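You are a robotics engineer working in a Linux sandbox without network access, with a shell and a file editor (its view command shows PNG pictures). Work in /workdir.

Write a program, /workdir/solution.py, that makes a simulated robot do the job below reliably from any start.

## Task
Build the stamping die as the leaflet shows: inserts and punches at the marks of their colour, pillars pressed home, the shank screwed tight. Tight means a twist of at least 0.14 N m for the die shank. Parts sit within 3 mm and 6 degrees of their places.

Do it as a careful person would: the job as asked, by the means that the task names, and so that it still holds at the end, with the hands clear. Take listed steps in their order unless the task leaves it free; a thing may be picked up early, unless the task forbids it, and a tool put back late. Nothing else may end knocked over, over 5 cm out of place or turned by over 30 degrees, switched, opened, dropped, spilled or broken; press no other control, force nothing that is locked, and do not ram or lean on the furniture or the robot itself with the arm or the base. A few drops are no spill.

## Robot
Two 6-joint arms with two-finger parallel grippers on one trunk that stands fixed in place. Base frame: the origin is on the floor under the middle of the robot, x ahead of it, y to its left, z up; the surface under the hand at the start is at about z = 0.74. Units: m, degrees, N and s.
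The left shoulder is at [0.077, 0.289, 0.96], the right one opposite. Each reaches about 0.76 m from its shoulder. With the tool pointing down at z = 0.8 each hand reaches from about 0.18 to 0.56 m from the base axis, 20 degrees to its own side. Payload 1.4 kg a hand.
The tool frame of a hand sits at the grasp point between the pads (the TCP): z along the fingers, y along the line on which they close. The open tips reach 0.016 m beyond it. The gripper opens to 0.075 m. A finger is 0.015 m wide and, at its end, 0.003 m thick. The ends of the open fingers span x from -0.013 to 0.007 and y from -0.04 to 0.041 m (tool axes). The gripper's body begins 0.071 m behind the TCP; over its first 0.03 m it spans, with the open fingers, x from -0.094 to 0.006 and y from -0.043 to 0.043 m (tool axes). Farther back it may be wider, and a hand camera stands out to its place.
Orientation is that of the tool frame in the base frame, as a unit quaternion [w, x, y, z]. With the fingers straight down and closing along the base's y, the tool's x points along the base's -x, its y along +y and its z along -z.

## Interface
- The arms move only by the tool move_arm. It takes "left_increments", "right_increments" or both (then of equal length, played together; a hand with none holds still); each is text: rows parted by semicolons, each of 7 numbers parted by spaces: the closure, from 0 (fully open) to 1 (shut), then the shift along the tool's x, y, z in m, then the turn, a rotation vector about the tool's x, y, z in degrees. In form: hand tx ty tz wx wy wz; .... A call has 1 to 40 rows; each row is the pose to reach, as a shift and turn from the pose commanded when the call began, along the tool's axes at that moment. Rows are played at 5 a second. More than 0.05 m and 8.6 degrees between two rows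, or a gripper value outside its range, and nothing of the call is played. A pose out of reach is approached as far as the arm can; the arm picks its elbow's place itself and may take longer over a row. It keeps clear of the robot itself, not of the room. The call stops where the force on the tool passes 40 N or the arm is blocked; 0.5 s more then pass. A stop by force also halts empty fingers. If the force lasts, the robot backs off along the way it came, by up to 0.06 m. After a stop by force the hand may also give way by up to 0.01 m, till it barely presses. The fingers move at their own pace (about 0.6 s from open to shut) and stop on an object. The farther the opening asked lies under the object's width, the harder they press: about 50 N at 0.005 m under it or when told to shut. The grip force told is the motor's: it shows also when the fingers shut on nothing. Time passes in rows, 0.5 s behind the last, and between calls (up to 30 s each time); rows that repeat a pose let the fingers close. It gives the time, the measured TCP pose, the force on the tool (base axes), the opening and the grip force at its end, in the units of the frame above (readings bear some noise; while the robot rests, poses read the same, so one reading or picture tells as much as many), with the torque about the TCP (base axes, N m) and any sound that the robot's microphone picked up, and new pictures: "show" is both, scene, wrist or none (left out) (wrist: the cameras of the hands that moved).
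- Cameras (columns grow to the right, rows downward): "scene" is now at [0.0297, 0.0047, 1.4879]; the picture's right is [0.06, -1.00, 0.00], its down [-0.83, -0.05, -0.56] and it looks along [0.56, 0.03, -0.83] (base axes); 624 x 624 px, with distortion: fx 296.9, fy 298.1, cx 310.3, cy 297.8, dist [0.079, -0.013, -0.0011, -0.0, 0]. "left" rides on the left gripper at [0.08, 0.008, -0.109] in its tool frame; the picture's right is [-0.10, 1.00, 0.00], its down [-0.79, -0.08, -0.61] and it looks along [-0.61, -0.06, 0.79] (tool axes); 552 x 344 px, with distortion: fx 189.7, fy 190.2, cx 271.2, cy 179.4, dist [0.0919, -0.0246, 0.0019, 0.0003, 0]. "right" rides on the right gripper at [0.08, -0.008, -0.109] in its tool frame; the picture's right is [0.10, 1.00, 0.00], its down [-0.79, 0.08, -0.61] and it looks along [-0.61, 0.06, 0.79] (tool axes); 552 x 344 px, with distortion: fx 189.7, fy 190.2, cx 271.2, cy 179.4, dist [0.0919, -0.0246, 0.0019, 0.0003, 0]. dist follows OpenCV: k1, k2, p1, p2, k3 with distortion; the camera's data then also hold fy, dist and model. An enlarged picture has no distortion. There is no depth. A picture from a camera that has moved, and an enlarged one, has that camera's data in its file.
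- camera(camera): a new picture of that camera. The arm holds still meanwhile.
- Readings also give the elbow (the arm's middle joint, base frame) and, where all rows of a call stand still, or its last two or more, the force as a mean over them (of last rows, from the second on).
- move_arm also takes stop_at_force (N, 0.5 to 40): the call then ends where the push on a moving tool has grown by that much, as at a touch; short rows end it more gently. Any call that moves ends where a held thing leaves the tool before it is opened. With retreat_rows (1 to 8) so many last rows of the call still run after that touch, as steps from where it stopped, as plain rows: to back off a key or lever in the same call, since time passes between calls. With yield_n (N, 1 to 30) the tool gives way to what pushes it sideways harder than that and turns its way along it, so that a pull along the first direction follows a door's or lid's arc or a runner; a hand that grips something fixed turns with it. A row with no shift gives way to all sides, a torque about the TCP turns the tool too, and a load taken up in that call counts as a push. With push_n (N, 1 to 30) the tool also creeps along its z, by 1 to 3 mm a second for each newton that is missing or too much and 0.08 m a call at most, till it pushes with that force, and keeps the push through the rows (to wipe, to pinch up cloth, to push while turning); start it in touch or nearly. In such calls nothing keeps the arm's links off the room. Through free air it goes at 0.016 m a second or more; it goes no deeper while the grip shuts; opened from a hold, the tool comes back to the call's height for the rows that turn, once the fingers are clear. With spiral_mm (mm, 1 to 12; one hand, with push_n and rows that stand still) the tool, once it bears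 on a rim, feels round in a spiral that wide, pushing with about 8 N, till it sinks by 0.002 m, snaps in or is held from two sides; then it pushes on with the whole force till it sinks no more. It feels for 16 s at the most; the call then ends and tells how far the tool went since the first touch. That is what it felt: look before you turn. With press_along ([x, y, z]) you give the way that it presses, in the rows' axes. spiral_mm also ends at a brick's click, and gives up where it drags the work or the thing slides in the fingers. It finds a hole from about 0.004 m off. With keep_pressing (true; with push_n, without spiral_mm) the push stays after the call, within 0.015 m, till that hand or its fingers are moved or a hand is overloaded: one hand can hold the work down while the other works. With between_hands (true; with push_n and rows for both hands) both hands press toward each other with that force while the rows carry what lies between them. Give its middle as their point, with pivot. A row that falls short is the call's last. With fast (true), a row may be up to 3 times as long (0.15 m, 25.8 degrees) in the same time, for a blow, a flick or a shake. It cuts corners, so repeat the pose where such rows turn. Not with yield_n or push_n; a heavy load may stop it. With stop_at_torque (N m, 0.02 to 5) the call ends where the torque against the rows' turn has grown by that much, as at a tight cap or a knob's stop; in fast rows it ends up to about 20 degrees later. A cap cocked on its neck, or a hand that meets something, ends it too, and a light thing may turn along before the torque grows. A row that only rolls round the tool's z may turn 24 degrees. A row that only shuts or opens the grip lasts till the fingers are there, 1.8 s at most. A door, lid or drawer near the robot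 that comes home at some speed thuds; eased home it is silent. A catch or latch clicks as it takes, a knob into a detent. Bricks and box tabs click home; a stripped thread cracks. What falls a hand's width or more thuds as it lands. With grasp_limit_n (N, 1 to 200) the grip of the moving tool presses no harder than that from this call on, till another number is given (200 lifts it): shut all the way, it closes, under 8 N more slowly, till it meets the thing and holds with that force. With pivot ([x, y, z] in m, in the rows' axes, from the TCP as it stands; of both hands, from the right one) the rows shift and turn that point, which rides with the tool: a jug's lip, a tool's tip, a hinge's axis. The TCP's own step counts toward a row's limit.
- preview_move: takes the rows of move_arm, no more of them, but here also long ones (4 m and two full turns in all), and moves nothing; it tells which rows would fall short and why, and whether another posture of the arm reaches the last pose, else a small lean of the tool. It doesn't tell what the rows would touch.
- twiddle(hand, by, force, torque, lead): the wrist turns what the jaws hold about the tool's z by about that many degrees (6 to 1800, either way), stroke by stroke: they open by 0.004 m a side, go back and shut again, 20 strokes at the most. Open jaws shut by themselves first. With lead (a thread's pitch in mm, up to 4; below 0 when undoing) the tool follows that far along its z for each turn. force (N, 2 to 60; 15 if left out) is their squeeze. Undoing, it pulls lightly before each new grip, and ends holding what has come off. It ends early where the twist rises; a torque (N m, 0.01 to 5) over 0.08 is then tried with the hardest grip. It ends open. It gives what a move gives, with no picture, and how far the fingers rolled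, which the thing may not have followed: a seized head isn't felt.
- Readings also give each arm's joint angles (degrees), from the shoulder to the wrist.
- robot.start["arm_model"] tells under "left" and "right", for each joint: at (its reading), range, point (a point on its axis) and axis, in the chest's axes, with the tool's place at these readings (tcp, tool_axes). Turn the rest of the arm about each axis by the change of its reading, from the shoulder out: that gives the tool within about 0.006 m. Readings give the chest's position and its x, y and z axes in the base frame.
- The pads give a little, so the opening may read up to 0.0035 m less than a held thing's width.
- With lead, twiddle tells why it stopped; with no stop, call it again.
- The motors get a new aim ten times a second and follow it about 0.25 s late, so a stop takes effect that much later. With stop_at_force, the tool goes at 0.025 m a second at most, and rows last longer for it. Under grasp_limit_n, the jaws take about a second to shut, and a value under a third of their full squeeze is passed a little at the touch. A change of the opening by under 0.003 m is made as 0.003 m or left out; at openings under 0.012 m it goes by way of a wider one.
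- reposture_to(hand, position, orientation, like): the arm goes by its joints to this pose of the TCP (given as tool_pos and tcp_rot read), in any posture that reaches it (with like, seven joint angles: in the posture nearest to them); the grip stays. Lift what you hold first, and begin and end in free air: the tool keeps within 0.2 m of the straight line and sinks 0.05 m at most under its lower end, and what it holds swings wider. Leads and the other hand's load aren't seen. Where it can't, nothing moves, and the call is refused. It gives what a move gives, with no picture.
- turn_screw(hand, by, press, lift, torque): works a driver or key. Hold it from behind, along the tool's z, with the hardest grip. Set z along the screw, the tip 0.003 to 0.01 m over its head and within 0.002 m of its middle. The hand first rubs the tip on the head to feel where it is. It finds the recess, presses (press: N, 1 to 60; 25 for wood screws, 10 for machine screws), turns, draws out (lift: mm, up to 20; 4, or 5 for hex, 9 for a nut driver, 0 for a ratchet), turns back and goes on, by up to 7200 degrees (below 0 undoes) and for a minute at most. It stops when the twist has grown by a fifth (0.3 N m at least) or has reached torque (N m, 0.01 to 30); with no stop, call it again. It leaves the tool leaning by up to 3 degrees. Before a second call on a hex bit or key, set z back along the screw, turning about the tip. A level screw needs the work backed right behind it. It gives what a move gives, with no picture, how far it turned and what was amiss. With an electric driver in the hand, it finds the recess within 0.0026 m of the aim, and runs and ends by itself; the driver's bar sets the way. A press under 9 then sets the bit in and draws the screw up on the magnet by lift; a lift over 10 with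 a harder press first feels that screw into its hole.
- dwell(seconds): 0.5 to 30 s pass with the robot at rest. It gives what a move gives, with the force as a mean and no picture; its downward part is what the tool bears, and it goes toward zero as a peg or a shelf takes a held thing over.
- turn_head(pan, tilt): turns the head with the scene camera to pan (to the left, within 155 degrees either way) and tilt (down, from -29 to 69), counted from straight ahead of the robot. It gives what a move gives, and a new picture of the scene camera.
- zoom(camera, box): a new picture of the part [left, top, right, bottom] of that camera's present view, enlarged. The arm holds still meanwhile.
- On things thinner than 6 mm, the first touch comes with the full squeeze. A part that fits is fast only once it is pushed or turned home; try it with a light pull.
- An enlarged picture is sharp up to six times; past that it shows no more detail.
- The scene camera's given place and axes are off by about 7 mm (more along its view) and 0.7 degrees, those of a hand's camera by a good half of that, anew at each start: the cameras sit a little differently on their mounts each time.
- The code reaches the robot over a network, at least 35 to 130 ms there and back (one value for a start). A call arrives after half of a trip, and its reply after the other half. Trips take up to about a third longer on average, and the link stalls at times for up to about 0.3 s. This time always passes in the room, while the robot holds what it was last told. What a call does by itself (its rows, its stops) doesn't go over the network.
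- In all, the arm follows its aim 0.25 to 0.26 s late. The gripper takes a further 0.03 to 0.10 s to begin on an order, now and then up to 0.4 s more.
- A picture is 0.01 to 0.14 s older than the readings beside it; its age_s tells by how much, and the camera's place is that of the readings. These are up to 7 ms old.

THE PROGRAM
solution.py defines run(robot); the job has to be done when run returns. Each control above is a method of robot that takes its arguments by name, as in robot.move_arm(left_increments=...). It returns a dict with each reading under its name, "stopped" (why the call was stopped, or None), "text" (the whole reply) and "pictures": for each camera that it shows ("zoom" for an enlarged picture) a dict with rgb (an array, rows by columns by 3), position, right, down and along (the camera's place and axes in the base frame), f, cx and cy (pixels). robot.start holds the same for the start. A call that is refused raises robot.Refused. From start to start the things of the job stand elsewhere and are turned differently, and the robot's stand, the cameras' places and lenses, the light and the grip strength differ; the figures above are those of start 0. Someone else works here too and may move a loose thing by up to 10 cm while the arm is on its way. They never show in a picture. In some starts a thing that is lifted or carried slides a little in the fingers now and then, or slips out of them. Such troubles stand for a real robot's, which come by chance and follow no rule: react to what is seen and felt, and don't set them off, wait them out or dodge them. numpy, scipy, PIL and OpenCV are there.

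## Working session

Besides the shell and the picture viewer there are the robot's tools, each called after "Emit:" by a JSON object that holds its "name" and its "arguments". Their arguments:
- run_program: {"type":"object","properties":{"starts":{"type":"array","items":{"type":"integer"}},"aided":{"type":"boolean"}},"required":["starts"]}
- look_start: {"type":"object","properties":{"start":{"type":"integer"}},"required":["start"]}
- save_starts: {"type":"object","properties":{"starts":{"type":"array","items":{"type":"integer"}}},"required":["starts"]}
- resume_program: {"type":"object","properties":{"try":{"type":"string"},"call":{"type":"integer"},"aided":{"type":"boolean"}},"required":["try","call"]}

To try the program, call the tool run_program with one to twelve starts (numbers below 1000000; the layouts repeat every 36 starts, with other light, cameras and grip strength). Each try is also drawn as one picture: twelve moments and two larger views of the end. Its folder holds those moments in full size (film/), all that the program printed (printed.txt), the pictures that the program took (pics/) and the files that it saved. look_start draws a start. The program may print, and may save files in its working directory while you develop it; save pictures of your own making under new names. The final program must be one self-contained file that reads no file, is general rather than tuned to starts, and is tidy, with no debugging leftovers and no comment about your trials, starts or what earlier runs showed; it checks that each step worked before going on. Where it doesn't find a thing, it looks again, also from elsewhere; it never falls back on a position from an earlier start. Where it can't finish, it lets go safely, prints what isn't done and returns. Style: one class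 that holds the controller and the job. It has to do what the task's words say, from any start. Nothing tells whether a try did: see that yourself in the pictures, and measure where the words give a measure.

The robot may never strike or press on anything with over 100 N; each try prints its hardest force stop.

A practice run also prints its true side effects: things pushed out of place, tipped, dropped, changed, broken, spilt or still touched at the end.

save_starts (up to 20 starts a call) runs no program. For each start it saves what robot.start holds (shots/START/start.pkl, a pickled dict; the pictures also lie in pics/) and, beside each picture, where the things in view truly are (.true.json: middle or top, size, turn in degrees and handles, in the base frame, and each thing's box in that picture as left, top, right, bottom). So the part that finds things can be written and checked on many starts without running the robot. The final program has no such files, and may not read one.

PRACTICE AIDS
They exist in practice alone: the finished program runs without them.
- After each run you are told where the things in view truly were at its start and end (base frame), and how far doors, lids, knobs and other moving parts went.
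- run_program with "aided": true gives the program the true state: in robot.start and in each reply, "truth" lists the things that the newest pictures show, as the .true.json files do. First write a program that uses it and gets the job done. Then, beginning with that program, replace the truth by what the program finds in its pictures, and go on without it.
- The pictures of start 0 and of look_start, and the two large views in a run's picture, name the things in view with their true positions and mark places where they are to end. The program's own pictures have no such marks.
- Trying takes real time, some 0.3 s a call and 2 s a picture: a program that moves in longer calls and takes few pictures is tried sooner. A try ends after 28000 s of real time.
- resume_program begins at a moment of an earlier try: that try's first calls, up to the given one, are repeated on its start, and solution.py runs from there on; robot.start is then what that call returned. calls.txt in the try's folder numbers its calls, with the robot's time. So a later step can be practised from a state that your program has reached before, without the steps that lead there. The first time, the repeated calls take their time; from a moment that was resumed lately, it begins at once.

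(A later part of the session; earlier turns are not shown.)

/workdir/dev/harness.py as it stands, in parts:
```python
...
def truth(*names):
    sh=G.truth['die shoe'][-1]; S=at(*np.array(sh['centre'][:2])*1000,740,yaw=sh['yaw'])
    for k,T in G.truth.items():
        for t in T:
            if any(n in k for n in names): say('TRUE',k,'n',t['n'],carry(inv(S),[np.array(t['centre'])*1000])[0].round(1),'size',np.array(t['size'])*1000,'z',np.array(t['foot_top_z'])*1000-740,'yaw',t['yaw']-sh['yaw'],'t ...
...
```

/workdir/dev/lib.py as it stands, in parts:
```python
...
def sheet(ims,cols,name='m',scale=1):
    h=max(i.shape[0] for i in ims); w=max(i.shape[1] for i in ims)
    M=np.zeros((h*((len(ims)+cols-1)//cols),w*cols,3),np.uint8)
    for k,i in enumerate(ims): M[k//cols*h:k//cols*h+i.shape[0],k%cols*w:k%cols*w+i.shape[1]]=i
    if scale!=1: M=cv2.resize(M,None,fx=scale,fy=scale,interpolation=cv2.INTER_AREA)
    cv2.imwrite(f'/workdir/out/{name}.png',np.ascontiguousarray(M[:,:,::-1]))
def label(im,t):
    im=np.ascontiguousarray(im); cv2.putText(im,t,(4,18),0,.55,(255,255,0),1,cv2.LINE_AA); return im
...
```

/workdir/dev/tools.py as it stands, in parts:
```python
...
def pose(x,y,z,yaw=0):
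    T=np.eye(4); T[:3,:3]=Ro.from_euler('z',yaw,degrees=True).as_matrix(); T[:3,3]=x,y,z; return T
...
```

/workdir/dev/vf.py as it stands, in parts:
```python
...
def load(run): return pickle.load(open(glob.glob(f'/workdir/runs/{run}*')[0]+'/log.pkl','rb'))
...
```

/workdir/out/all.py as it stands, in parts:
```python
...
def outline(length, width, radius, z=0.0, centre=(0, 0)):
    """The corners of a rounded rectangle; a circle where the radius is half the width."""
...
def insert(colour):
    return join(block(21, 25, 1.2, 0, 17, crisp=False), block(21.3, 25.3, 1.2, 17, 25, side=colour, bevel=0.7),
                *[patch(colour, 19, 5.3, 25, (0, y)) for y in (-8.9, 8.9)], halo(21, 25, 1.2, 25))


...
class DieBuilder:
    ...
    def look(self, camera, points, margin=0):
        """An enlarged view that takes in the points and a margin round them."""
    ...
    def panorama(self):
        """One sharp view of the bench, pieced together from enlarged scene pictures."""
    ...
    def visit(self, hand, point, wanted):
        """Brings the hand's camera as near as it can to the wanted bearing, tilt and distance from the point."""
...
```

```bash
cd /workdir; cat src/f_handle.py
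```

```text
    # ---- planning grips

    def handiest(self, hand, stops, opening, obstacles, needed, push=0.0):
        """Of several series of tool poses the easiest that keeps clear: its cost and its index."""
        joints = self.joints_for(hand, stops)
        costs = strain(joints).max(1) + self.failures * self.random.random(len(stops))  # a new try goes another way
        points, best = self.hand_skin(hand, opening), (np.inf, None)
        for index in np.argsort(costs):
            if costs[index] >= best[0]:
                break
            room = self.room(hand, joints[index], points, obstacles, TABLE - 12, push)
            if room > needed:
                best = min(best, (costs[index] + max(1 - room / (4 * needed), 0), index), key=lambda option: option[0])
        return best

    def plan(self, part, target, source=None, fitting=False):
        """The easiest way to take a part from where it is, or from a source, to a target (if any); else None."""
        how, obstacles, plans = HANDLING[part.kind], self.obstacles(part), []
        source = part.pose if source is None else source
        tilts, skews, rise, push = (how.tilts, [0], how.rise, 1.5 * how.push) if fitting else (ANY_TILT, how.skews, 25, 0)
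        for hand, tilt, skew in itertools.product(self.arms, tilts, skews):
            poses = grips(part.kind, tilt, skew)
            takes = (source @ poses)[:, None]
            takes = np.concatenate([at(z=part.draw()) @ takes, backed(takes, np.linspace(0, APPROACH, 3))], 1)
            leaves = takes[:, -1:] if target is None else at(z=np.linspace(0, rise, 3)) @ (target @ poses)[:, None]
            bound = sum(strain(self.joints_for(hand, stops)).max(1).min() for stops in (takes, leaves))
            plans.append(Record(hand=hand, takes=takes, leaves=leaves, poses=poses, cost=(tilt / 35) ** 2, bound=bound, twist=0))
        best = None
        for plan in sorted(plans, key=lambda plan: plan.cost + plan.bound):
            if plan.cost + plan.bound >= (best.cost if best else np.inf):
                break
            cost, leave = self.handiest(plan.hand, plan.leaves, how.width, obstacles, 0.5, push)
            for margin in (9, 5):
                plan.opening = min(how.width + 2 * margin, OPEN)
                more, take = self.handiest(plan.hand, plan.takes, plan.opening, obstacles, 2.5)
                if take is not None:
                    break
            plan.cost += cost + more + (9 - margin) / 4
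            if plan.cost < (best.cost if best else np.inf):
                best, plan.grip = plan, plan.poses[take]
                plan.turn = at(yaw=how.turns[leave] - how.turns[take])
        return best

    # ---- taking hold

    def find_closely(self, hand, part):
        """The part's pose as the hand's camera sees it, or None if it is not about where it was."""
        view = self.look(hand, corners_of([body(part)]), 18)
        if part.state != "loose":
            fit = align(view, [body(part)], self.obstacles(part) + view.own, part.pose @ at(z=HANDLING[part.kind].height),
                        (3.5, 3.5, 1.5, 0.5, 0.5, 1))
            return fit.move @ part.pose if fit.support > 0.35 else None
        fit = self.spot(view, part, 22)
        if fit and len(HANDLING[part.kind].turns) > 2:
            return fit.pose @ at(yaw=heading(part.pose) - heading(fit.pose))
        return fit and fit.pose

    def settle(self, hand, goal, within, point=(0, 0, 0)):
        """Repeats a move until a point of the tool is that near its goal, sideways."""
        for _ in range(3):
            miss = self.miss(hand, goal, point)
            if norm(miss * [1, 1, 0.5]) < within:
                break
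            self.glide(hand, goal)

    def holds(self, hand, part):
        return -5.5 < self.width(hand) - HANDLING[part.kind].width < 3

    def grasp(self, part, plan):
        """Closes the fingers on the part."""
        hand, arm, how = plan.hand, self.arms[plan.hand], HANDLING[part.kind]
        self.use(hand)
        arm.opening = OPEN
        self.travel(hand, backed(part.pose @ at(yaw=plan.twist) @ plan.grip, APPROACH))
        seen = self.find_closely(hand, part)
        if seen is None or np.abs(vector_of(inv(part.pose) @ seen)).max() > 10:
            if part.state == "loose" and part is not self.shoe:
                part.pose = seen
            raise Trouble(f"the {part.kind} is not where it was")
        part.pose = seen @ at(yaw=plan.twist)
        goal = part.pose @ plan.grip
        arm.opening = plan.opening + abs(plan.twist) * 0.7
        self.glide(hand, backed(goal, how.depth + 6), 10)
        self.glide(hand, goal, 6)
        self.settle(hand, goal, 1.3)
        off = vector_of(inv(goal) @ self.tool(hand)) * [1, 0, 1, 0, 1, 0]
        self.set_opening(hand, 0)
        if not self.holds(hand, part):
            raise Trouble(f"the fingers missed the {part.kind}")
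        arm.held, arm.grip, self.heard = part, inv(plan.grip @ motion(off)), ""

    def lift(self, hand):
        part = self.arms[hand].held
        self.glide(hand, at(z=part.draw()) @ self.tool(hand), 6, HANDLING[part.kind].weight * UP)

    def see_grip(self, hand, view, jarred=False):
        """Measures how the held part sits between the fingers; it may have slid down, or turned if it was jarred."""
        arm, tool = self.arms[hand], self.tool(hand, view.source)
        fits = []
        for drop in (0, 6, 12):
            pose = at(z=-drop) @ tool @ arm.grip
            fit = align(view, [(SHAPES[arm.held.kind], pose)], view.own, tool @ at(z=10), (2, 0.7, 2, 0.5, 5 if jarred else 1.5, 0.5))
            fits.append((fit.support - (drop > 0) * 0.06, fit.move @ pose))
        support, pose = max(fits, key=lambda fit: fit[0])
        if support < 0.35:
            raise Trouble(f"the {arm.held.kind} is not seen in the fingers")
        arm.grip = inv(tool) @ pose

    def release(self, hand, rise):
        """Lets go of the part where it is and draws the hand up."""
        arm = self.arms[hand]
        self.lean(hand, np.zeros(3))
        part, pose = arm.held, self.tool(hand)
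        part.pose, arm.held = pose @ arm.grip, None
        self.set_opening(hand, HANDLING[part.kind].width + SLACK)
        self.glide(hand, at(z=rise) @ pose, 9)

    def lean(self, hand, force):
        """Changes the force on what the tool touches, staying where it is."""
        rows = int(norm(force - self.arms[hand].force) / 3) + 1
        self.follow(hand, np.tile(self.joints(hand), (rows, 1)), force, False)

    # ---- moving things about the bench

    def free_places(self, part, reserved):
        """Poses where the part would stand clear of everything, handy ones first."""
        hand = next((hand for hand, arm in self.arms.items() if arm.held is part), self.nearest_hand(part.pose))
        spots = np.stack(np.meshgrid(*[np.arange(low, high, 20) for low, high in zip(*BENCH)]), -1).reshape(-1, 2)
        reach = spots - SHOULDERS[hand][:2]
        costs = np.abs(norm(reach, axis=1) - 400) + 0.25 * (norm(spots - part.pose[:2, 3], axis=1))
        points, obstacles = skin(SHAPES[part.kind], 10), self.obstacles(part) + reserved
        for index in np.argsort(costs)[:900]:
            for turn in (0, 45, -45):
                pose = at(*spots[index], TABLE, yaw=np.degrees(np.arctan2(*reach[index, ::-1])) + turn)
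                cloud = carry(pose, points)
                if self.inland(cloud) > 20 and clearance(cloud, obstacles, 35) >= 28:
                    yield pose
                    break

    def slides(self, part):
        """Shifts, shortest first, by which a part can slide freely to well within a hand's reach."""
        points, obstacles = carry(part.pose, skin(SHAPES[part.kind], 10)), self.obstacles(part)
        ways = at(yaw=np.arange(0, 360, 20))[:, :3, 0]
        for length in range(10, 200, 10):
            ways = [way for way in ways if clearance(points + length * way, obstacles) > 4]
            for way in ways:
                near, far = (at(*(share * way)) @ part.pose for share in (length - 10, length))
                if length > 10 and self.plan(part, None, near) and self.plan(part, None, far):
                    yield at(*(length * way))

    def drag(self, part):
        """Slides a plate that no hand can grip where it lies, with the fingertips pressed on its middle."""
        hand = self.nearest_hand(part.pose)
        reach = part.pose[:3, 3] - SHOULDERS[hand]
        yaws, tilts = np.array(list(itertools.product(range(-90, 91, 15), range(-30, 56, 5)))).T
        touches = (at(*part.pose[:2, 3], TABLE + HANDLING[part.kind].height + 6 * np.abs(np.sin(np.radians(tilts))))
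                   @ pointing(yaws + np.degrees(np.arctan2(reach[1], reach[0])), tilts) @ at(z=-FINGER[0, 0]))
        for shift in itertools.islice(self.slides(part), 8):
            stops = np.stack([touches, backed(touches, 20), shift @ touches], 1)
            _, best = self.handiest(hand, stops, 0, self.obstacles(part), 2.5, 8)
            if best is not None:
                break
        else:
            raise Trouble(f"the {part.kind} cannot be reached")
        self.use(hand)
        self.arms[hand].opening = 0
        self.travel(hand, stops[best, 1])
        self.glide(hand, at(z=-3) @ touches[best], 5, free=False)
        self.lean(hand, -20 * UP)
        self.glide(hand, shift @ self.tool(hand), 4, 8 * unit(shift[:3, 3]) - 20 * UP, False)
        self.lean(hand, np.zeros(3))
        self.glide(hand, at(z=30) @ self.tool(hand))
        part.pose = shift @ part.pose
        self.review()

    def twist_for(self, part):
        """The least angle by which the closing fingers have to turn the part to get a grip on it, or None."""
        points, obstacles = skin(SHAPES[part.kind], 10), self.obstacles(part)
        for twist in (0, 15, -15, 30, -30, 50, -50)[:7 if part.kind == "guide" else 5 if "insert" in part.kind else 1]:
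            sweep = part.pose @ at(yaw=np.linspace(0, twist, 5))
            if (not twist or clearance(carry(sweep, points), obstacles) > 2) and self.plan(part, None, sweep[-1]):
                return twist
        return None

    def set_aside(self, part, reserved=(), suits=lambda pose: True):
        """Stands a part on a free place of the bench."""
        if part.kind in PLATES and self.twist_for(part) is None:
            self.drag(part)
        twist = None if part.pose is None else self.twist_for(part)
        if twist is None:
            raise Trouble(f"the {part.kind} cannot be reached")
        for target in itertools.islice(self.free_places(part, list(reserved)), 60):
            plan = suits(target) and self.plan(part, target, part.pose @ at(yaw=twist))
            if plan:
                break
        else:
            raise Trouble(f"there is no place to set the {part.kind} down")
        hand, arm, plan.twist = plan.hand, self.arms[plan.hand], twist
        self.grasp(part, plan)
        self.lift(hand)
        self.travel(hand, at(z=25) @ target @ plan.turn @ inv(arm.grip))
        self.see_grip(hand, self.look(hand, corners_of([(SHAPES[part.kind], self.tool(hand) @ arm.grip)]), 8))
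        self.set_down(hand, target @ plan.turn)

    def put_away(self, hand):
        """Returns the held part to the rack, or stands it on a free place of the bench."""
        arm = self.arms[hand]
        part = arm.held
        self.withdraw(hand)
        if part.state == "racked":
            goal = part.pose @ inv(arm.grip)
            self.travel(hand, goal @ self.raised(hand, part.draw()))
            entry = self.enter(hand, goal, 20)
            self.set_down(hand, (goal if entry is None else entry) @ arm.grip)
            return
        for place in itertools.islice(self.free_places(part, []), 90):
            places = place @ at(yaw=HANDLING[part.kind].turns)
            stops = at(z=[0, 25]) @ (places @ inv(arm.grip))[:, None]
            _, best = self.handiest(hand, stops, self.width(hand), self.obstacles(), 2.5)
            if best is not None:
                self.travel(hand, stops[best, 1])
                self.set_down(hand, places[best])
                return
        raise Trouble(f"there is no place to set the {part.kind} down")

    def set_down(self, hand, target):
        """Lowers the held part from just above the target until it stands, and lets go."""
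        arm = self.arms[hand]
        part = arm.held
        self.glide(hand, at(z=-3) @ target @ inv(arm.grip), 5, -1.0 * UP, False)
        self.release(hand, max(HANDLING[part.kind].depth + 10, 25))
        part.pose = at(*part.pose[:2, 3], target[2, 3], yaw=heading(part.pose))
        part.state = "loose" if part.state == "stuck" else part.state

    def shoe_way(self):
        """Where both hands reach the shoe well, with the ground swept on the way and what stands on it."""
        start = self.shoe.pose
        spots = np.vstack([start[:2, 3], list(itertools.product(range(260, 420, 10), range(-130, 130, 10)))])
        left, right = (norm(spots - shoulder[:2], axis=1) for shoulder in SHOULDERS.values())
        costs = sum(np.maximum(excess, 0) ** 2 for excess in ((right - 415) / 15, (left - 440) / 30, (295 - spots[:, 0]) / 20))
        costs += norm(spots - start[:2, 3], axis=1) / 150 + 0.5 * (np.arange(len(spots)) > 0)
        foot = carry(start, outline(196, 92, 0))
        others = {part: carry(part.pose, skin(SHAPES[part.kind], 10)) for part in self.parts
                  if part is not self.shoe and part.pose is not None}
        best = Record(cost=np.inf)
        for index in np.argsort(costs):
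            if costs[index] >= best.cost:
                break
            target = at(*(spots[index] - start[:2, 3])) @ start
            end = carry(target, outline(196, 92, 0))
            swept = solid(np.vstack([ring + z * UP for ring in (foot, end) for z in (0, 150)])), at()
            berth = block(196, 92, 0, 0, 150), target
            blocking = [part for part, cloud in others.items() if clearance(cloud, [swept], 14) < 14
                        or clearance(cloud, [berth], 60) < (22 if part.state == "loose" else 55)]
            cost = costs[index] + 1.2 * len(blocking)
            if cost < best.cost and all(part.state == "loose" for part in blocking) and self.inland(end) > 5:
                best = Record(cost=cost, target=target, blocking=blocking, swept=swept)
        if best.cost == np.inf:
            raise Trouble("there is no room for the shoe within reach")
        return best

    def bring_shoe(self):
        """Slides the shoe, which is too heavy to lift, to where both hands reach it."""
        way = self.shoe_way()
        shift = (way.target - self.shoe.pose)[:3, 3]
        if norm(shift) < 8:
            return
        for part in way.blocking:
            self.set_aside(part, [way.swept])
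        plan = self.plan(self.shoe, way.target, fitting=True)
        if plan is None:
            raise Trouble("the shoe is out of reach")
        hand, plan.opening = plan.hand, 2 * SLOTS[1] - 3.5
        self.grasp(self.shoe, plan)
        start, drag = self.tool(hand), 5 * unit(shift) + 6 * UP
        self.lean(hand, drag)
        self.glide(hand, at(*shift) @ start, 7, free=False)
        self.release(hand, 40)
        self.review()
```

```bash
cd /workdir; cat src/g_job.py; cat dev/trace.py; cat dev/lib.py | head -30
```

```text
    # ---- fitting parts to the die

    def assembly(self):
        return [self.shoe] + [part for part in self.parts if part.state == "fitted"]

    def place_die(self, pose):
        level = at(*pose[:2, 3], TABLE, yaw=heading(pose))
        for part in self.assembly():
            part.pose = level @ part.seat

    def see_die(self, view, others, leave_out=None):
        """The shoe's pose as the view shows it, from a match of the shoe and all that is on it."""
        bodies = [body(part) for part in self.assembly() if part is not leave_out]
        fit = align(view, bodies, others + view.own, self.shoe.pose @ at(z=40), (2.5, 2.5, 2.5, 0.6, 0.6, 0.5))
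        if fit.support < 0.35:
            raise Trouble("the die is not seen where it was")
        seen = fit.move @ self.shoe.pose
        self.place_die(seen)
        return seen

    def look_at_die(self, hand, part_body):
        return self.look(hand, np.vstack([corners_of([part_body]), carry(self.shoe.pose, outline(170, 80, 0, 24))]), 4)

    def sight_seat(self, hand, seat, jarred):
        """Holds the part over its seat, a plate beside it, and looks at both; gives the tool's pose at the seat."""
        arm = self.arms[hand]
        shape, how = SHAPES[arm.held.kind], HANDLING[arm.held.kind]
        sides = np.array([-72, 72] if arm.held.kind in PLATES else [0])
        poses = at(z=how.rise) @ self.shoe.pose @ seat @ at(y=sides) @ inv(arm.grip)
        self.travel(hand, poses[strain(self.joints_for(hand, poses)).argmin()])
        view = self.look_at_die(hand, (shape, self.tool(hand) @ arm.grip))
        self.see_grip(hand, view, jarred)
        return self.see_die(view, [(shape, self.tool(hand, view.source) @ arm.grip)]) @ seat @ inv(arm.grip)

    def enter(self, hand, goal, height):
        """Takes the held part past a rim that it meets at that height above its goal.

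        While the part lands on the rim, it hops to places round about. Gives the goal that led in, or None.
        """
        depth, point = min(height, 11), self.arms[hand].grip[:3, 3]
        ahead = unit(goal[:3, 0] * [1, 1, 0])
        for count, (along, across) in enumerate(HOPS):
            aim = at(*(along * ahead + across * np.cross(UP, ahead))) @ goal
            inner = aim @ self.raised(hand, height - depth)
            if count:
                above = inner @ self.raised(hand, self.miss(hand, inner, point)[2] + 3)
                self.glide(hand, above, 5, free=False)
                self.settle(hand, above, 0.9, point)
            self.glide(hand, inner, 4, free=False)
            if self.miss(hand, inner, point)[2] < depth - 4:
                return aim
        return None

    def raised(self, hand, height):
        """The move of the tool that raises the held part along its own axis."""
        grip = self.arms[hand].grip
        return grip @ at(z=height) @ inv(grip)

    def lower(self, hand, goal):
        """Takes the held part down past all rims to its seat; tells if it got there."""
        arm = self.arms[hand]
        how, point = HANDLING[arm.held.kind], arm.grip[:3, 3]
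        if norm(self.miss(hand, goal)[:2]) > 20:
            self.glide(hand, goal @ self.raised(hand, how.rise))
        for gap in (8, 3):
            above = goal @ self.raised(hand, how.rims[0] - how.seat + gap)
            self.glide(hand, above, 9)
        self.settle(hand, above, 0.9, point)
        for rim in how.rims:
            if rim != how.rims[0]:
                self.glide(hand, goal @ self.raised(hand, rim - how.seat + 2), 7, free=False)
            goal = self.enter(hand, goal, rim - how.seat)
            if goal is None:
                return False
        self.glide(hand, goal, 7, free=False)
        return True

    def press(self, hand, goal):
        """Pushes the held part onto its seat, a pillar harder and harder until it snaps in; tells if it is there."""
        arm = self.arms[hand]
        for more in (0, 5, 10, 15):
            self.lean(hand, -(HANDLING[arm.held.kind].push + more) * UP)
            if arm.held.kind != "pillar":
                return self.miss(hand, goal, arm.grip[:3, 3])[2] < HANDLING[arm.held.kind].proud + 1.5
            if "snap" in self.heard:
                return True
        return False

    def mount(self, part, seat, plan):
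        """Carries the part to its seat and lets it go there."""
        hand, how = plan.hand, HANDLING[part.kind]
        self.grasp(part, plan)
        self.lift(hand)
        part.seat = seat @ plan.turn
        for tries in range(4 if part.state == "racked" else 2):
            goal = self.sight_seat(hand, part.seat, tries > 0)
            if self.lower(hand, goal) and self.press(hand, goal):
                break
            self.glide(hand, goal @ self.raised(hand, how.rise), force=how.weight * UP, free=False)
        else:
            raise Trouble(f"the {part.kind} does not go in")
        part.state = "fitted"
        self.release(hand, min(how.rise, 45))
        part.pose = self.shoe.pose @ part.seat

    def inspect(self, hand, part, proud):
        """Makes sure that a fitted part is at its seat, or at most so far above it; else notes where it is."""
        self.set_opening(hand, OPEN)
        view = self.look_at_die(hand, body(part))
        shoe = self.see_die(view, [body(part)], part)
        others = [(SHAPES[other.kind], shoe @ other.seat) for other in self.assembly() if other is not part] + view.own
        seat, fits = shoe @ part.seat, []
        for rise, spread in [(0, (0.5, 0.5, 3, 0.4, 0.4, 0.4))] + [(rise, (1.5, 1.5, 4, 2, 4, 1)) for rise in (8, 18)]:
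            pose = seat @ at(z=rise)
            fit = align(view, [(SHAPES[part.kind], pose)], others, pose, spread)
            fits.append((fit.support - (rise > 0) * 0.12, fit.move @ pose))
            if fit.support > 0.6:
                break
        support, pose = max(fits, key=lambda fit: fit[0])
        gap = (corners_of([(SHAPES[part.kind], pose)]) - corners_of([(SHAPES[part.kind], seat)]))[:, 2].max()
        if support < 0.33:
            part.state, part.pose = "loose", None
            raise Trouble(f"the {part.kind} is not seen at its seat")
        if gap > proud:
            part.state, part.pose = "stuck", self.shoe.pose @ inv(shoe) @ pose
            raise Trouble(f"the {part.kind} stands {gap:.0f} mm above its seat")

    def seat_for(self, kind):
        """Where the next part of a kind belongs, in the shoe's frame."""
        fitted = sum(part.kind == kind for part in self.assembly())
        if kind == "guide":
            return at(0, SLOTS[fitted], HANDLING[kind].seat)
        return at(POSTS[fitted] if ORDER.count(kind) == 2 else self.stations.get(kind.split()[0], 0), 0, HANDLING[kind].seat)

    def next_part(self, kind):
        """The nearest part of a kind that is not fitted yet."""
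        spares = [part for part in self.parts if part.kind == kind and part.state != "fitted"]
        if all(part.pose is None for part in spares):
            self.seek(spares)
        spares = [part for part in spares if part.pose is not None]
        if not spares:
            raise Trouble(f"no {kind} is to be found")
        return min(spares, key=lambda part: norm(part.pose[:3, 3] - self.shoe.pose[:3, 3]))

    def fit_part(self, count):
        """Fits the part that has this many before it in the leaflet's order."""
        if len(self.assembly()) > count + 1:
            return
        kind = ORDER[count]
        seat, part = self.seat_for(kind), self.next_part(kind)
        plan = self.plan(part, self.shoe.pose @ seat, fitting=True)
        if plan is None and part.state == "loose":
            self.set_aside(part, suits=lambda pose: self.plan(part, self.shoe.pose @ seat, pose, True))
            plan = self.plan(part, self.shoe.pose @ seat, fitting=True)
        if plan is None:
            raise Trouble(f"there is no way to take the {kind} to its seat")
        self.mount(part, seat, plan)
        self.inspect(plan.hand, part, HANDLING[kind].proud)

    # ---- screwing the shank

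    def stroke(self, hand, shank):
        """Joints, 2 degrees apart, for the longest clockwise turn that the hand can make round the shank."""
        yaws = np.arange(0, -720, -2)
        joints = self.joints_for(hand, shank.pose @ at(z=2, yaw=yaws) @ grips("shank", 0)[0])
        limits = np.flatnonzero(slack(joints) < 6)
        longest = np.diff(limits).argmax()
        path = joints[limits[longest] + 1:limits[longest + 1]]
        if len(path) < 30:
            raise Trouble("the shank is out of reach")
        return path

    def twist(self, hand):
        return self.reading[hand + "_torque"][2]

    def turn_shank(self, hand, shank, path, loads):
        """Grips the shank, turns it through one stroke or until it is tight, and lets go; adds to the loads felt."""
        self.follow(hand, path[1:7:2])
        idle = [self.twist(hand)]
        self.set_opening(hand, 0)
        if not self.holds(hand, shank):
            raise Trouble("the fingers missed the shank")
        place = 5
        while place < len(path) - 1 and not tight(loads):
            easy = max(loads[-3:]) < 0.08
            step = min(9 if easy else 1, len(path) - 1 - place)
            place += step
            self.follow(hand, path[place:place - step:-3][::-1], -3 * UP, False)
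            loads.append(self.twist(hand) - np.median(idle[-5:]))
            if easy and loads[-1] < 0.08:
                idle.append(self.twist(hand))
        self.lean(hand, np.zeros(3))
        self.set_opening(hand, 44)

    def tighten(self):
        """Screws the shank down stroke by stroke until the twist has risen."""
        self.fit_part(len(ORDER) - 1)
        shank = next(part for part in self.parts if part.kind == "shank")
        hand = self.nearest_hand(shank.pose)
        self.use(hand)
        path = self.stroke(hand, shank)
        self.travel(hand, at(z=40) @ self.tool(hand, path[len(path) // 6]))
        self.inspect(hand, shank, HANDLING["shank"].proud)
        path, loads = self.stroke(hand, shank), [0.0]
        self.arms[hand].opening = 44
        self.glide(hand, self.tool(hand, path[len(path) // 6]))
        self.follow(hand, path[len(path) // 6::-3])
        for _ in range(1 + 900 // len(path)):
            self.turn_shank(hand, shank, path, loads)
            if tight(loads):
                break
            self.follow(hand, path[::-3])
        else:
            raise Trouble("the shank does not come tight")
        self.withdraw(hand)
        self.inspect(hand, shank, 3.5)

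def _g(b,r,F,h,goal,pace=8,force=None,free=True): return (' ',b.miss(h,goal).round(1),'' if free else 'C',round(b.tool(h)[2,3]-740,1))
traced('glide',_g)
traced('lean',lambda b,r,F,h,f:(f,b.tool(h)[:3,3].round(1),b.reading[h+'_contact_force']))
traced('plan',lambda b,r,F,p,t,*a,**k:None if t is None else r and (p.kind,r.hand,'cost',r.cost,'tilt',round(np.degrees(np.arccos(-r.grip[2,2]))),'open',r.opening))
traced('find_closely',lambda b,r,F,h,p:(p.kind,None if r is None else vector_of(inv(p.pose)@r).round(1),[round(f['support'],2) for f in F]))
traced('grasp',lambda b,r,F,p,pl:(p.kind,'w',b.width(pl.hand)))
traced('see_grip',lambda b,r,F,*a,**k:fs(F))
traced('travel',lambda b,r,F,h,g:(' ',b.miss(h,g).round(1),''))
traced('see_die',lambda b,r,F,*a,**k:fs(F))
traced('enter',lambda b,r,F,h,g,ht:(b.arms[h].held.kind,h,None if r is None else (inv(g)@r)[:3,3].round(1)))
traced('inspect',lambda b,r,F,h,p,pr:(p.kind,*fs(F[1:])))
traced('shoe_way',lambda b,r,F:(b.shoe.pose[:2,3].round(),r.target[:2,3].round(),r.cost,[p.kind for p in r.blocking]))
traced('twist_for',lambda b,r,F,p:(p.kind,r) if r!=0 else None)
traced('drag',lambda b,r,F,p:(p.kind,None if p.pose is None else p.pose[:2,3].round()))
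traced('put_away',lambda b,r,F,h:(h,))
for _n in('play','mount','set_aside'): traced(_n,lambda *a,**k:None)
def _press(b,r,F,h,g):
    arm=b.arms[h]; p=arm.held; o=[p.kind,r,repr(b.heard),-arm.force[2],b.miss(h,g,arm.grip[:3,3]).round(1)]
    if G.diag:
        sh=SHAPES[p.kind]; v=b.look_at_die(h,(sh,b.tool(h)@arm.grip)); T=b.tool(h,v.source)
        f=_align(v,[body(q) for q in b.assembly()],[(sh,T@arm.grip)]+v.own,b.shoe.pose@at(z=40),(2.5,2.5,2.5,.6,.6,.5))
        seat=f.move@b.shoe.pose@p.seat; ah=unit(T[:3,0]*[1,1,0]); e=(T@arm.grip-seat)[:3,3]
        o+=['DIAG',h,np.array([e@ah,e@np.cross(UP,ah),e[2]]).round(1),'rot',vector_of(inv(seat)@T@arm.grip)[3:].round(1),round(f.support,2)]
    return o
G.diag=True
traced('press',_press)
traced('read_marks',lambda b,r,F,v:(r,b.stations))
traced('overlook',lambda b,r,F:([p.kind for p in b.parts if p.pose is None],[p.kind for p in b.parts if p.state=='racked']))
traced('review',lambda b,r,F:([p.kind for p in b.parts if p.pose is None],*fs(F[:1])))
traced('seek',lambda b,r,F,ps:([p.kind for p in ps if p.pose is None],len(F)))
traced('turn_shank',lambda b,r,F,h,s,p,l:(len(p),np.round(l[-14:],2)))
traced('free_hands',lambda b,r,F:())
traced('regain',lambda b,r,F,h:(h,b.arms[h].lost))
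_att=DieBuilder.attempt
def _attempt(b,step,*a):
    r=_att(b,step,*a); tr('== STEP',step.__name__,*a,r,'fail',b.failures); checkpoint(); return r
DieBuilder.attempt=_attempt
"""dev: load the src pieces into one namespace + drawing helpers"""
import glob,json,pickle,time,sys
exec(compile(''.join(open(f).read() for f in sorted(glob.glob('/workdir/src/[a-z]_*.py'))),'/workdir/out/all.py','exec'))
open('/workdir/out/all.py','w').write(''.join(open(f).read() for f in sorted(glob.glob('/workdir/src/[a-z]_*.py'))))
np.set_printoptions(precision=2,suppress=True,linewidth=190)
def loadview(path,pose=None):
    p=json.load(open(path+'.json')); rgb=cv2.imread(path+'.png')[:,:,::-1].copy()
    T=np.eye(4); u,s,v=np.linalg.svd(np.array([p['right'],p['down'],p['along']]).T); T[:3,:3]=u@v; T[:3,3]=np.array(p['position'])*1000
    return make_view(rgb,T if pose is None else pose,p['f'],(p['cx'],p['cy']),raw=p,own=[])
def draw(view,bodies,others=(),im=None,col=(255,0,255),k=2):
    if im is None: im=cv2.resize(view.rgb,None,fx=k,fy=k,interpolation=cv2.INTER_CUBIC)
    try: e=visible_edges(view,bodies,list(others))
    except ValueError: return im
    for u,v in (project(view,e[:,:3])+.5)*k-.5: cv2.circle(im,(int(round(u*4)),int(round(v*4))),4,col,-1,cv2.LINE_AA,2)
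    return im
def crop(im,view,bodies,k=2,m=25):
    P=np.vstack([project(view,carry(p,s.corners)) for sh,p in bodies for s in sh.solids])*k
    a=np.maximum(P.min(0)-m,0).astype(int); b=(P.max(0)+m).astype(int); return im[a[1]:b[1],a[0]:b[0]]
def sheet(ims,cols,name='m',scale=1):
    h=max(i.shape[0] for i in ims); w=max(i.shape[1] for i in ims)
    M=np.zeros((h*((len(ims)+cols-1)//cols),w*cols,3),np.uint8)
    for k,i in enumerate(ims): M[k//cols*h:k//cols*h+i.shape[0],k%cols*w:k%cols*w+i.shape[1]]=i
    if scale!=1: M=cv2.resize(M,None,fx=scale,fy=scale,interpolation=cv2.INTER_AREA)
    cv2.imwrite(f'/workdir/out/{name}.png',np.ascontiguousarray(M[:,:,::-1]))
def label(im,t):
    im=np.ascontiguousarray(im); cv2.putText(im,t,(4,18),0,.55,(255,255,0),1,cv2.LINE_AA); return im
def rectify(view,P,w,h,res=10,step=5):
    xs=(np.arange(int(w*res))+.5)/res-w/2; ys=h/2-(np.arange(int(h*res))+.5)/res
    X,Y=np.meshgrid(xs,ys); uv=project(view,carry(P,np.stack([X,Y,X*0],-1).reshape(-1,3))).reshape(*X.shape,2).astype(np.float32)
    im=cv2.remap(view.rgb,uv,None,cv2.INTER_CUBIC)
```

Emit:
{"name": "resume_program", "arguments": {"try": "034_start6", "call": 102}}

```text
start 6: the program ran to its end; ended at 496 s after 105 calls; force stops 0; side effects: none; picture: runs/035_start6/film.png
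truly, at the start (base frame, m): die shoe middle [0.323, 0.212, 0.752], turned 124.0 degrees; strip guide middle [0.663, 0.499, 0.754], turned -124.0 degrees; die spring middle [0.225, 0.073, 0.756], turned 98.0 degrees; bronze bush middle [0.344, -0.06, 0.751], turned 9.0 degrees; strip guide middle [0.525, 0.143, 0.754], turned -78.0 degrees; die spring middle [0.3, -0.275, 0.756], turned -36.0 degrees; bronze bush middle [0.453, -0.352, 0.751], turned 92.0 degrees; pilot insert middle [0.304, -0.172, 0.752], turned 87.0 degrees; pilot punch middle [0.49, -0.182, 0.778], turned -90.0 degrees; slot insert middle [0.469, 0.117, 0.752], turned 146.0 degrees; slot punch middle [0.49, -0.099, 0.779], turned -90.0 degrees; form insert middle [0.366, -0.11, 0.752], turned -13.0 degrees; form punch middle [0.49, -0.224, 0.778], turned -90.0 degrees; parting insert middle [0.399, -0.013, 0.752], turned -139.0 degrees; parting punch middle [0.49, -0.14, 0.778], turned -90.0 degrees; stripper plate middle [0.249, 0.487, 0.745], turned -86.0 degrees
truly, at the end (base frame, m): die shoe middle [0.3, 0.042, 0.752], turned 124.0 degrees; strip guide middle [0.663, 0.499, 0.754], turned -124.0 degrees; die spring middle [0.215, -0.016, 0.753], turned 134.0 degrees; bronze bush middle [0.46, -0.309, 0.751], turned -104.0 degrees; strip guide middle [0.523, 0.195, 0.745], turned 33.0 degrees; die spring middle [0.3, -0.275, 0.756], turned -36.0 degrees; bronze bush middle [0.372, -0.427, 0.751], turned -11.0 degrees; pilot insert middle [0.448, -0.198, 0.752], turned 3.0 degrees; pilot punch middle [0.429, -0.29, 0.746], turned -168.0 degrees; slot insert middle [0.455, 0.12, 0.75], turned 156.0 degrees; slot punch middle [0.49, -0.099, 0.779], turned -90.0 degrees; form insert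 middle [0.516, 0.095, 0.75], turned 41.0 degrees; form punch middle [0.49, -0.224, 0.778], turned -90.0 degrees; parting insert middle [0.401, -0.062, 0.752], turned -146.0 degrees; parting punch middle [0.49, -0.14, 0.778], turned -90.0 degrees; stripper plate middle [0.249, 0.487, 0.745], turned -86.0 degrees
[111 t270 f4] red insert [ 424. -200.] 
[122 t298 f8] yellow insert [424. 140.] thud
[134 t328 f12] spring [224.   0.] 
[143 t347 f16] bush [ 424. -300.] 
[154 t374 f20] guide [464. 240.] 
[167 t409 f21] pillar [ 444. -400.] 
[177 t431 f22] red punch [ 524. -340.] 
[186 t453 f23] shank [ 304. -100.] 
[194 t469 f27] blue insert [424.  20.] thud
[203 t490 f31] bush [ 344. -400.] 
[207 t495 f31] real 93 cpu 8
```

View /workdir/runs/035_start6/pano.png

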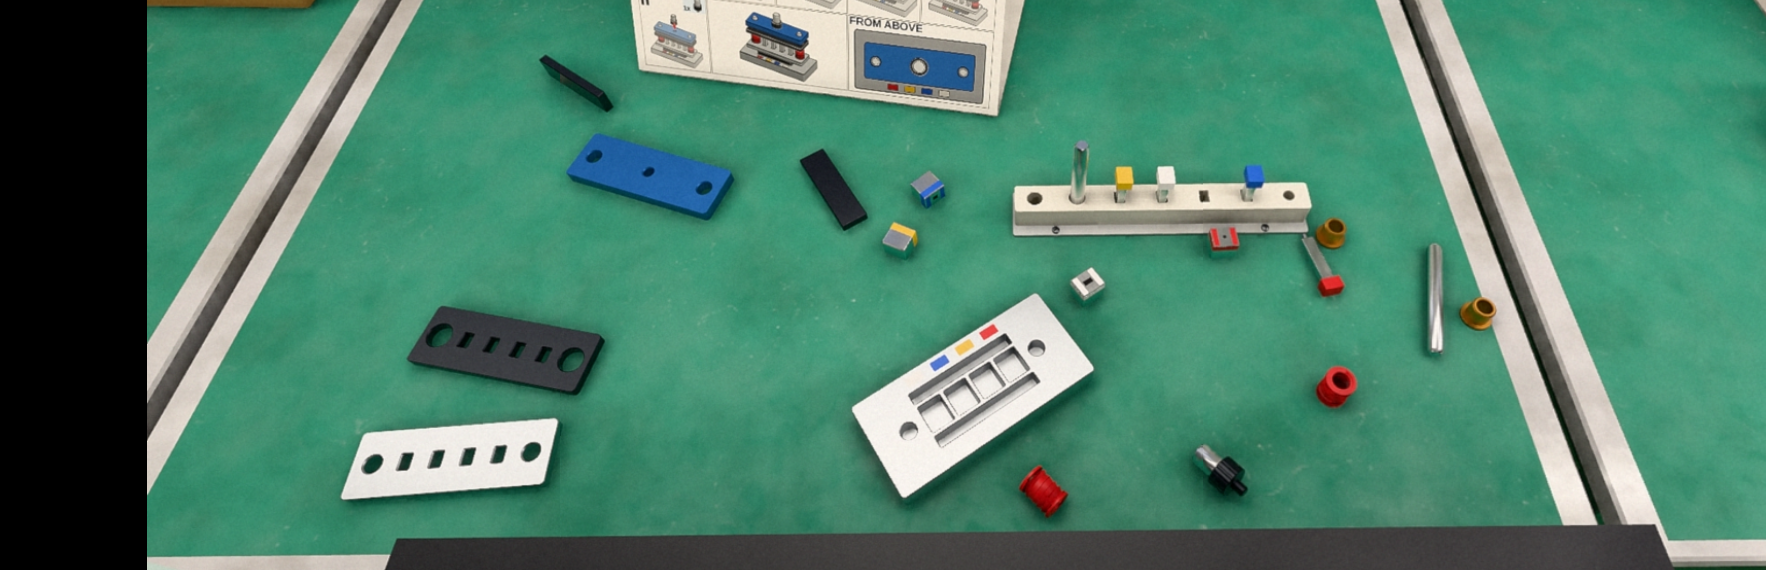

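```bash
cd /workdir; ls runs/035_start6 runs/035_start6/pics | head -60; ls runs/035_start6/pics | tail
```

```text
runs/035_start6:
calls.txt
film
film.png
log.pkl
pano.png
pics
printed.txt
solution.py
spots.pkl
state_207.pkl
trace.txt

runs/035_start6/pics:
129_zoom.json
129_zoom.png
132_zoom.json
132_zoom.png
145_zoom.json
145_zoom.png
159_zoom.json
159_zoom.png
168_zoom.json
168_zoom.png
181_zoom.json
181_zoom.png
193_zoom.json
193_zoom.png
206_zoom.json
206_zoom.png
217_zoom.json
217_zoom.png
225_zoom.json
225_zoom.png
234_zoom.json
234_zoom.png
244_zoom.json
244_zoom.png
245_zoom.json
245_zoom.png
246_zoom.json
246_zoom.png
225_zoom.json
225_zoom.png
234_zoom.json
234_zoom.png
244_zoom.json
244_zoom.png
245_zoom.json
245_zoom.png
246_zoom.json
246_zoom.png
```

```bash
cd /workdir; cat > dev/cfg.py <<'E'
STATE='035_start6/state_207.pkl'
def main(b):
    import pickle
    G.diag=False
    v=b.panorama()
    P=[('guide',(832,188),5),('blue',(928,188),10),('yellow',(900,240),10),('spring',(1043,490),13),('shank',(1220,470),12),('punch',(1325,268),7),('pillar',(1435,297),7)]
    out=[]
    for n,px,h in P:
        d=v.pose[:3,:3]@np.r_[(np.array(px)-v.centre)/v.focal,1]; p=v.pose[:3,3]+d*(TABLE+h-v.pose[2,3])/d[2]
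        say(n,p)
        hand='left' if p[1]>0 else 'right'
        b.use(hand)
        for bearing,tilt in ((-40,0),(50,10)):
            if b.visit(hand,p,(bearing,tilt,190)):
                w=b.look(hand,outline(100,100,0,TABLE,p[:2]) if n in('guide','pillar') else outline(60,60,0,TABLE+10,p[:2]),5)
                out.append((n,p,w))
    b.use(None)
    pickle.dump((v,out),open('close.pkl','wb'))
    truth('pillar','punch','shank','guide','insert','spring')
E

```

```text
(no output)
```

Emit:
{"name": "resume_program", "arguments": {"try": "035_start6", "call": 207, "aided": true}}

```text
start 6: the program ran to its end; ended at 612 s after 43 calls; force stops 0; side effects: none; picture: runs/036_start6/film.png
truly, at the start (base frame, m): die shoe middle [0.323, 0.212, 0.752], turned 124.0 degrees; strip guide middle [0.663, 0.499, 0.754], turned -124.0 degrees; die spring middle [0.225, 0.073, 0.756], turned 98.0 degrees; bronze bush middle [0.344, -0.06, 0.751], turned 9.0 degrees; strip guide middle [0.525, 0.143, 0.754], turned -78.0 degrees; die spring middle [0.3, -0.275, 0.756], turned -36.0 degrees; bronze bush middle [0.453, -0.352, 0.751], turned 92.0 degrees; pilot insert middle [0.304, -0.172, 0.752], turned 87.0 degrees; pilot punch middle [0.49, -0.182, 0.778], turned -90.0 degrees; slot insert middle [0.469, 0.117, 0.752], turned 146.0 degrees; slot punch middle [0.49, -0.099, 0.779], turned -90.0 degrees; form insert middle [0.366, -0.11, 0.752], turned -13.0 degrees; form punch middle [0.49, -0.224, 0.778], turned -90.0 degrees; parting insert middle [0.399, -0.013, 0.752], turned -139.0 degrees; parting punch middle [0.49, -0.14, 0.778], turned -90.0 degrees; stripper plate middle [0.249, 0.487, 0.745], turned -86.0 degrees
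truly, at the end (base frame, m): die shoe middle [0.3, 0.042, 0.752], turned 124.0 degrees; strip guide middle [0.663, 0.499, 0.754], turned -124.0 degrees; die spring middle [0.215, -0.016, 0.753], turned 134.0 degrees; bronze bush middle [0.46, -0.309, 0.751], turned -104.0 degrees; strip guide middle [0.523, 0.195, 0.745], turned 33.0 degrees; die spring middle [0.3, -0.275, 0.756], turned -36.0 degrees; bronze bush middle [0.372, -0.427, 0.751], turned -11.0 degrees; pilot insert middle [0.448, -0.198, 0.752], turned 3.0 degrees; pilot punch middle [0.429, -0.29, 0.746], turned -168.0 degrees; slot insert middle [0.455, 0.12, 0.75], turned 156.0 degrees; slot punch middle [0.49, -0.099, 0.779], turned -90.0 degrees; form insert middle [0.516, 0.095, 0.75], turned 41.0 degrees; form punch middle [0.49, -0.224, 0.778], turned -90.0 degrees; parting insert middle [0.401, -0.062, 0.752], turned -146.0 degrees; parting punch middle [0.49, -0.14, 0.778], turned -90.0 degrees; stripper plate middle [0.249, 0.487, 0.745], turned -86.0 degrees
[210 t495 f0] guide [522.98 202.21 745.  ]
[215 t510 f0] blue [519.15 101.16 750.  ]
[220 t523 f0] yellow [457.29 125.42 750.  ]
[224 t534 f0] spring [216.79 -12.16 753.  ]
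[233 t563 f0] shank [ 232.77 -161.14  752.  ]
[239 t580 f0] punch [ 425.68 -291.22  747.  ]
[244 t596 f0] pillar [ 394.15 -389.29  747.  ]
[250 t612 f0] TRUE strip guide n 250 [ 175.9 -556.5   14. ] size [100.  10.  28.] z [ 0. 28.] yaw -248.0 tilt 0 {}
[250 t612 f0] TRUE strip guide n 250 [   2.1 -270.4    5. ] size [100.  10.  28.] z [ 0. 10.] yaw -91.0 tilt 90 {}
[250 t612 f0] TRUE die spring n 250 [ -0.6 102.9  13. ] size [26. 26. 32.] z [-4. 30.] yaw 10.0 tilt 90 {}
[250 t612 f0] TRUE die spring n 250 [-262.8  177.3   16. ] size [26. 26. 32.] z [ 0. 32.] yaw -160.0 tilt 0 {}
[250 t612 f0] TRUE pilot insert n 250 [-281.7   11.5   12. ] size [21. 25. 25.] z [ 0. 25.] yaw -121.0 tilt 0 {}
[250 t612 f0] TRUE pilot punch n 250 [-347.4   78.7    6. ] size [15. 19. 67.] z [-4. 16.] yaw -292.0 tilt 86 {}
[250 t612 f0] TRUE slot insert n 250 [ -22.  -172.1   10. ] size [21. 25. 25.] z [ 0. 21.] yaw 32.0 tilt 90 {}
[250 t612 f0] TRUE slot punch n 250 [-223.1  -78.7   39. ] size [15. 19. 67.] z [ 5. 72.] yaw -214.0 tilt 1 {}
[250 t612 f0] TRUE form insert n 250 [ -76.8 -208.7   10. ] size [21. 25. 25.] z [ 0. 21.] yaw -83.0 tilt 90 {}
[250 t612 f0] TRUE form punch n 250 [-326.8   -8.8   38. ] size [15. 19. 67.] z [ 5. 72.] yaw -214.0 tilt 0 {}
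[250 t612 f0] TRUE parting insert n 250 [-142.7  -25.6   12. ] size [21. 25. 25.] z [ 0. 25.] yaw -270.0 tilt 0 {}
[250 t612 f0] TRUE parting punch n 250 [-257.1  -55.7   38. ] size [15. 19. 67.] z [ 5. 72.] yaw -214.0 tilt 0 {}
[250 t612 f0] real 42 cpu 2
```

```bash
cd /workdir; cat > /tmp/a.py <<'E'
import sys; sys.path.insert(0,'/workdir/dev')
from lib import *
v,out=pickle.load(open('/workdir/runs/036_start6/close.pkl','rb'))
print(out[0][2].rgb.shape)
sheet([label(w.rgb.copy(),n) for n,p,w in out],3,'m',1.0)
E
python3 /tmp/a.py; python3 -c "
import cv2;print(cv2.imread('/workdir/out/m.png').shape)"
```

```text
(347, 552, 3)
(1735, 1656, 3)
```

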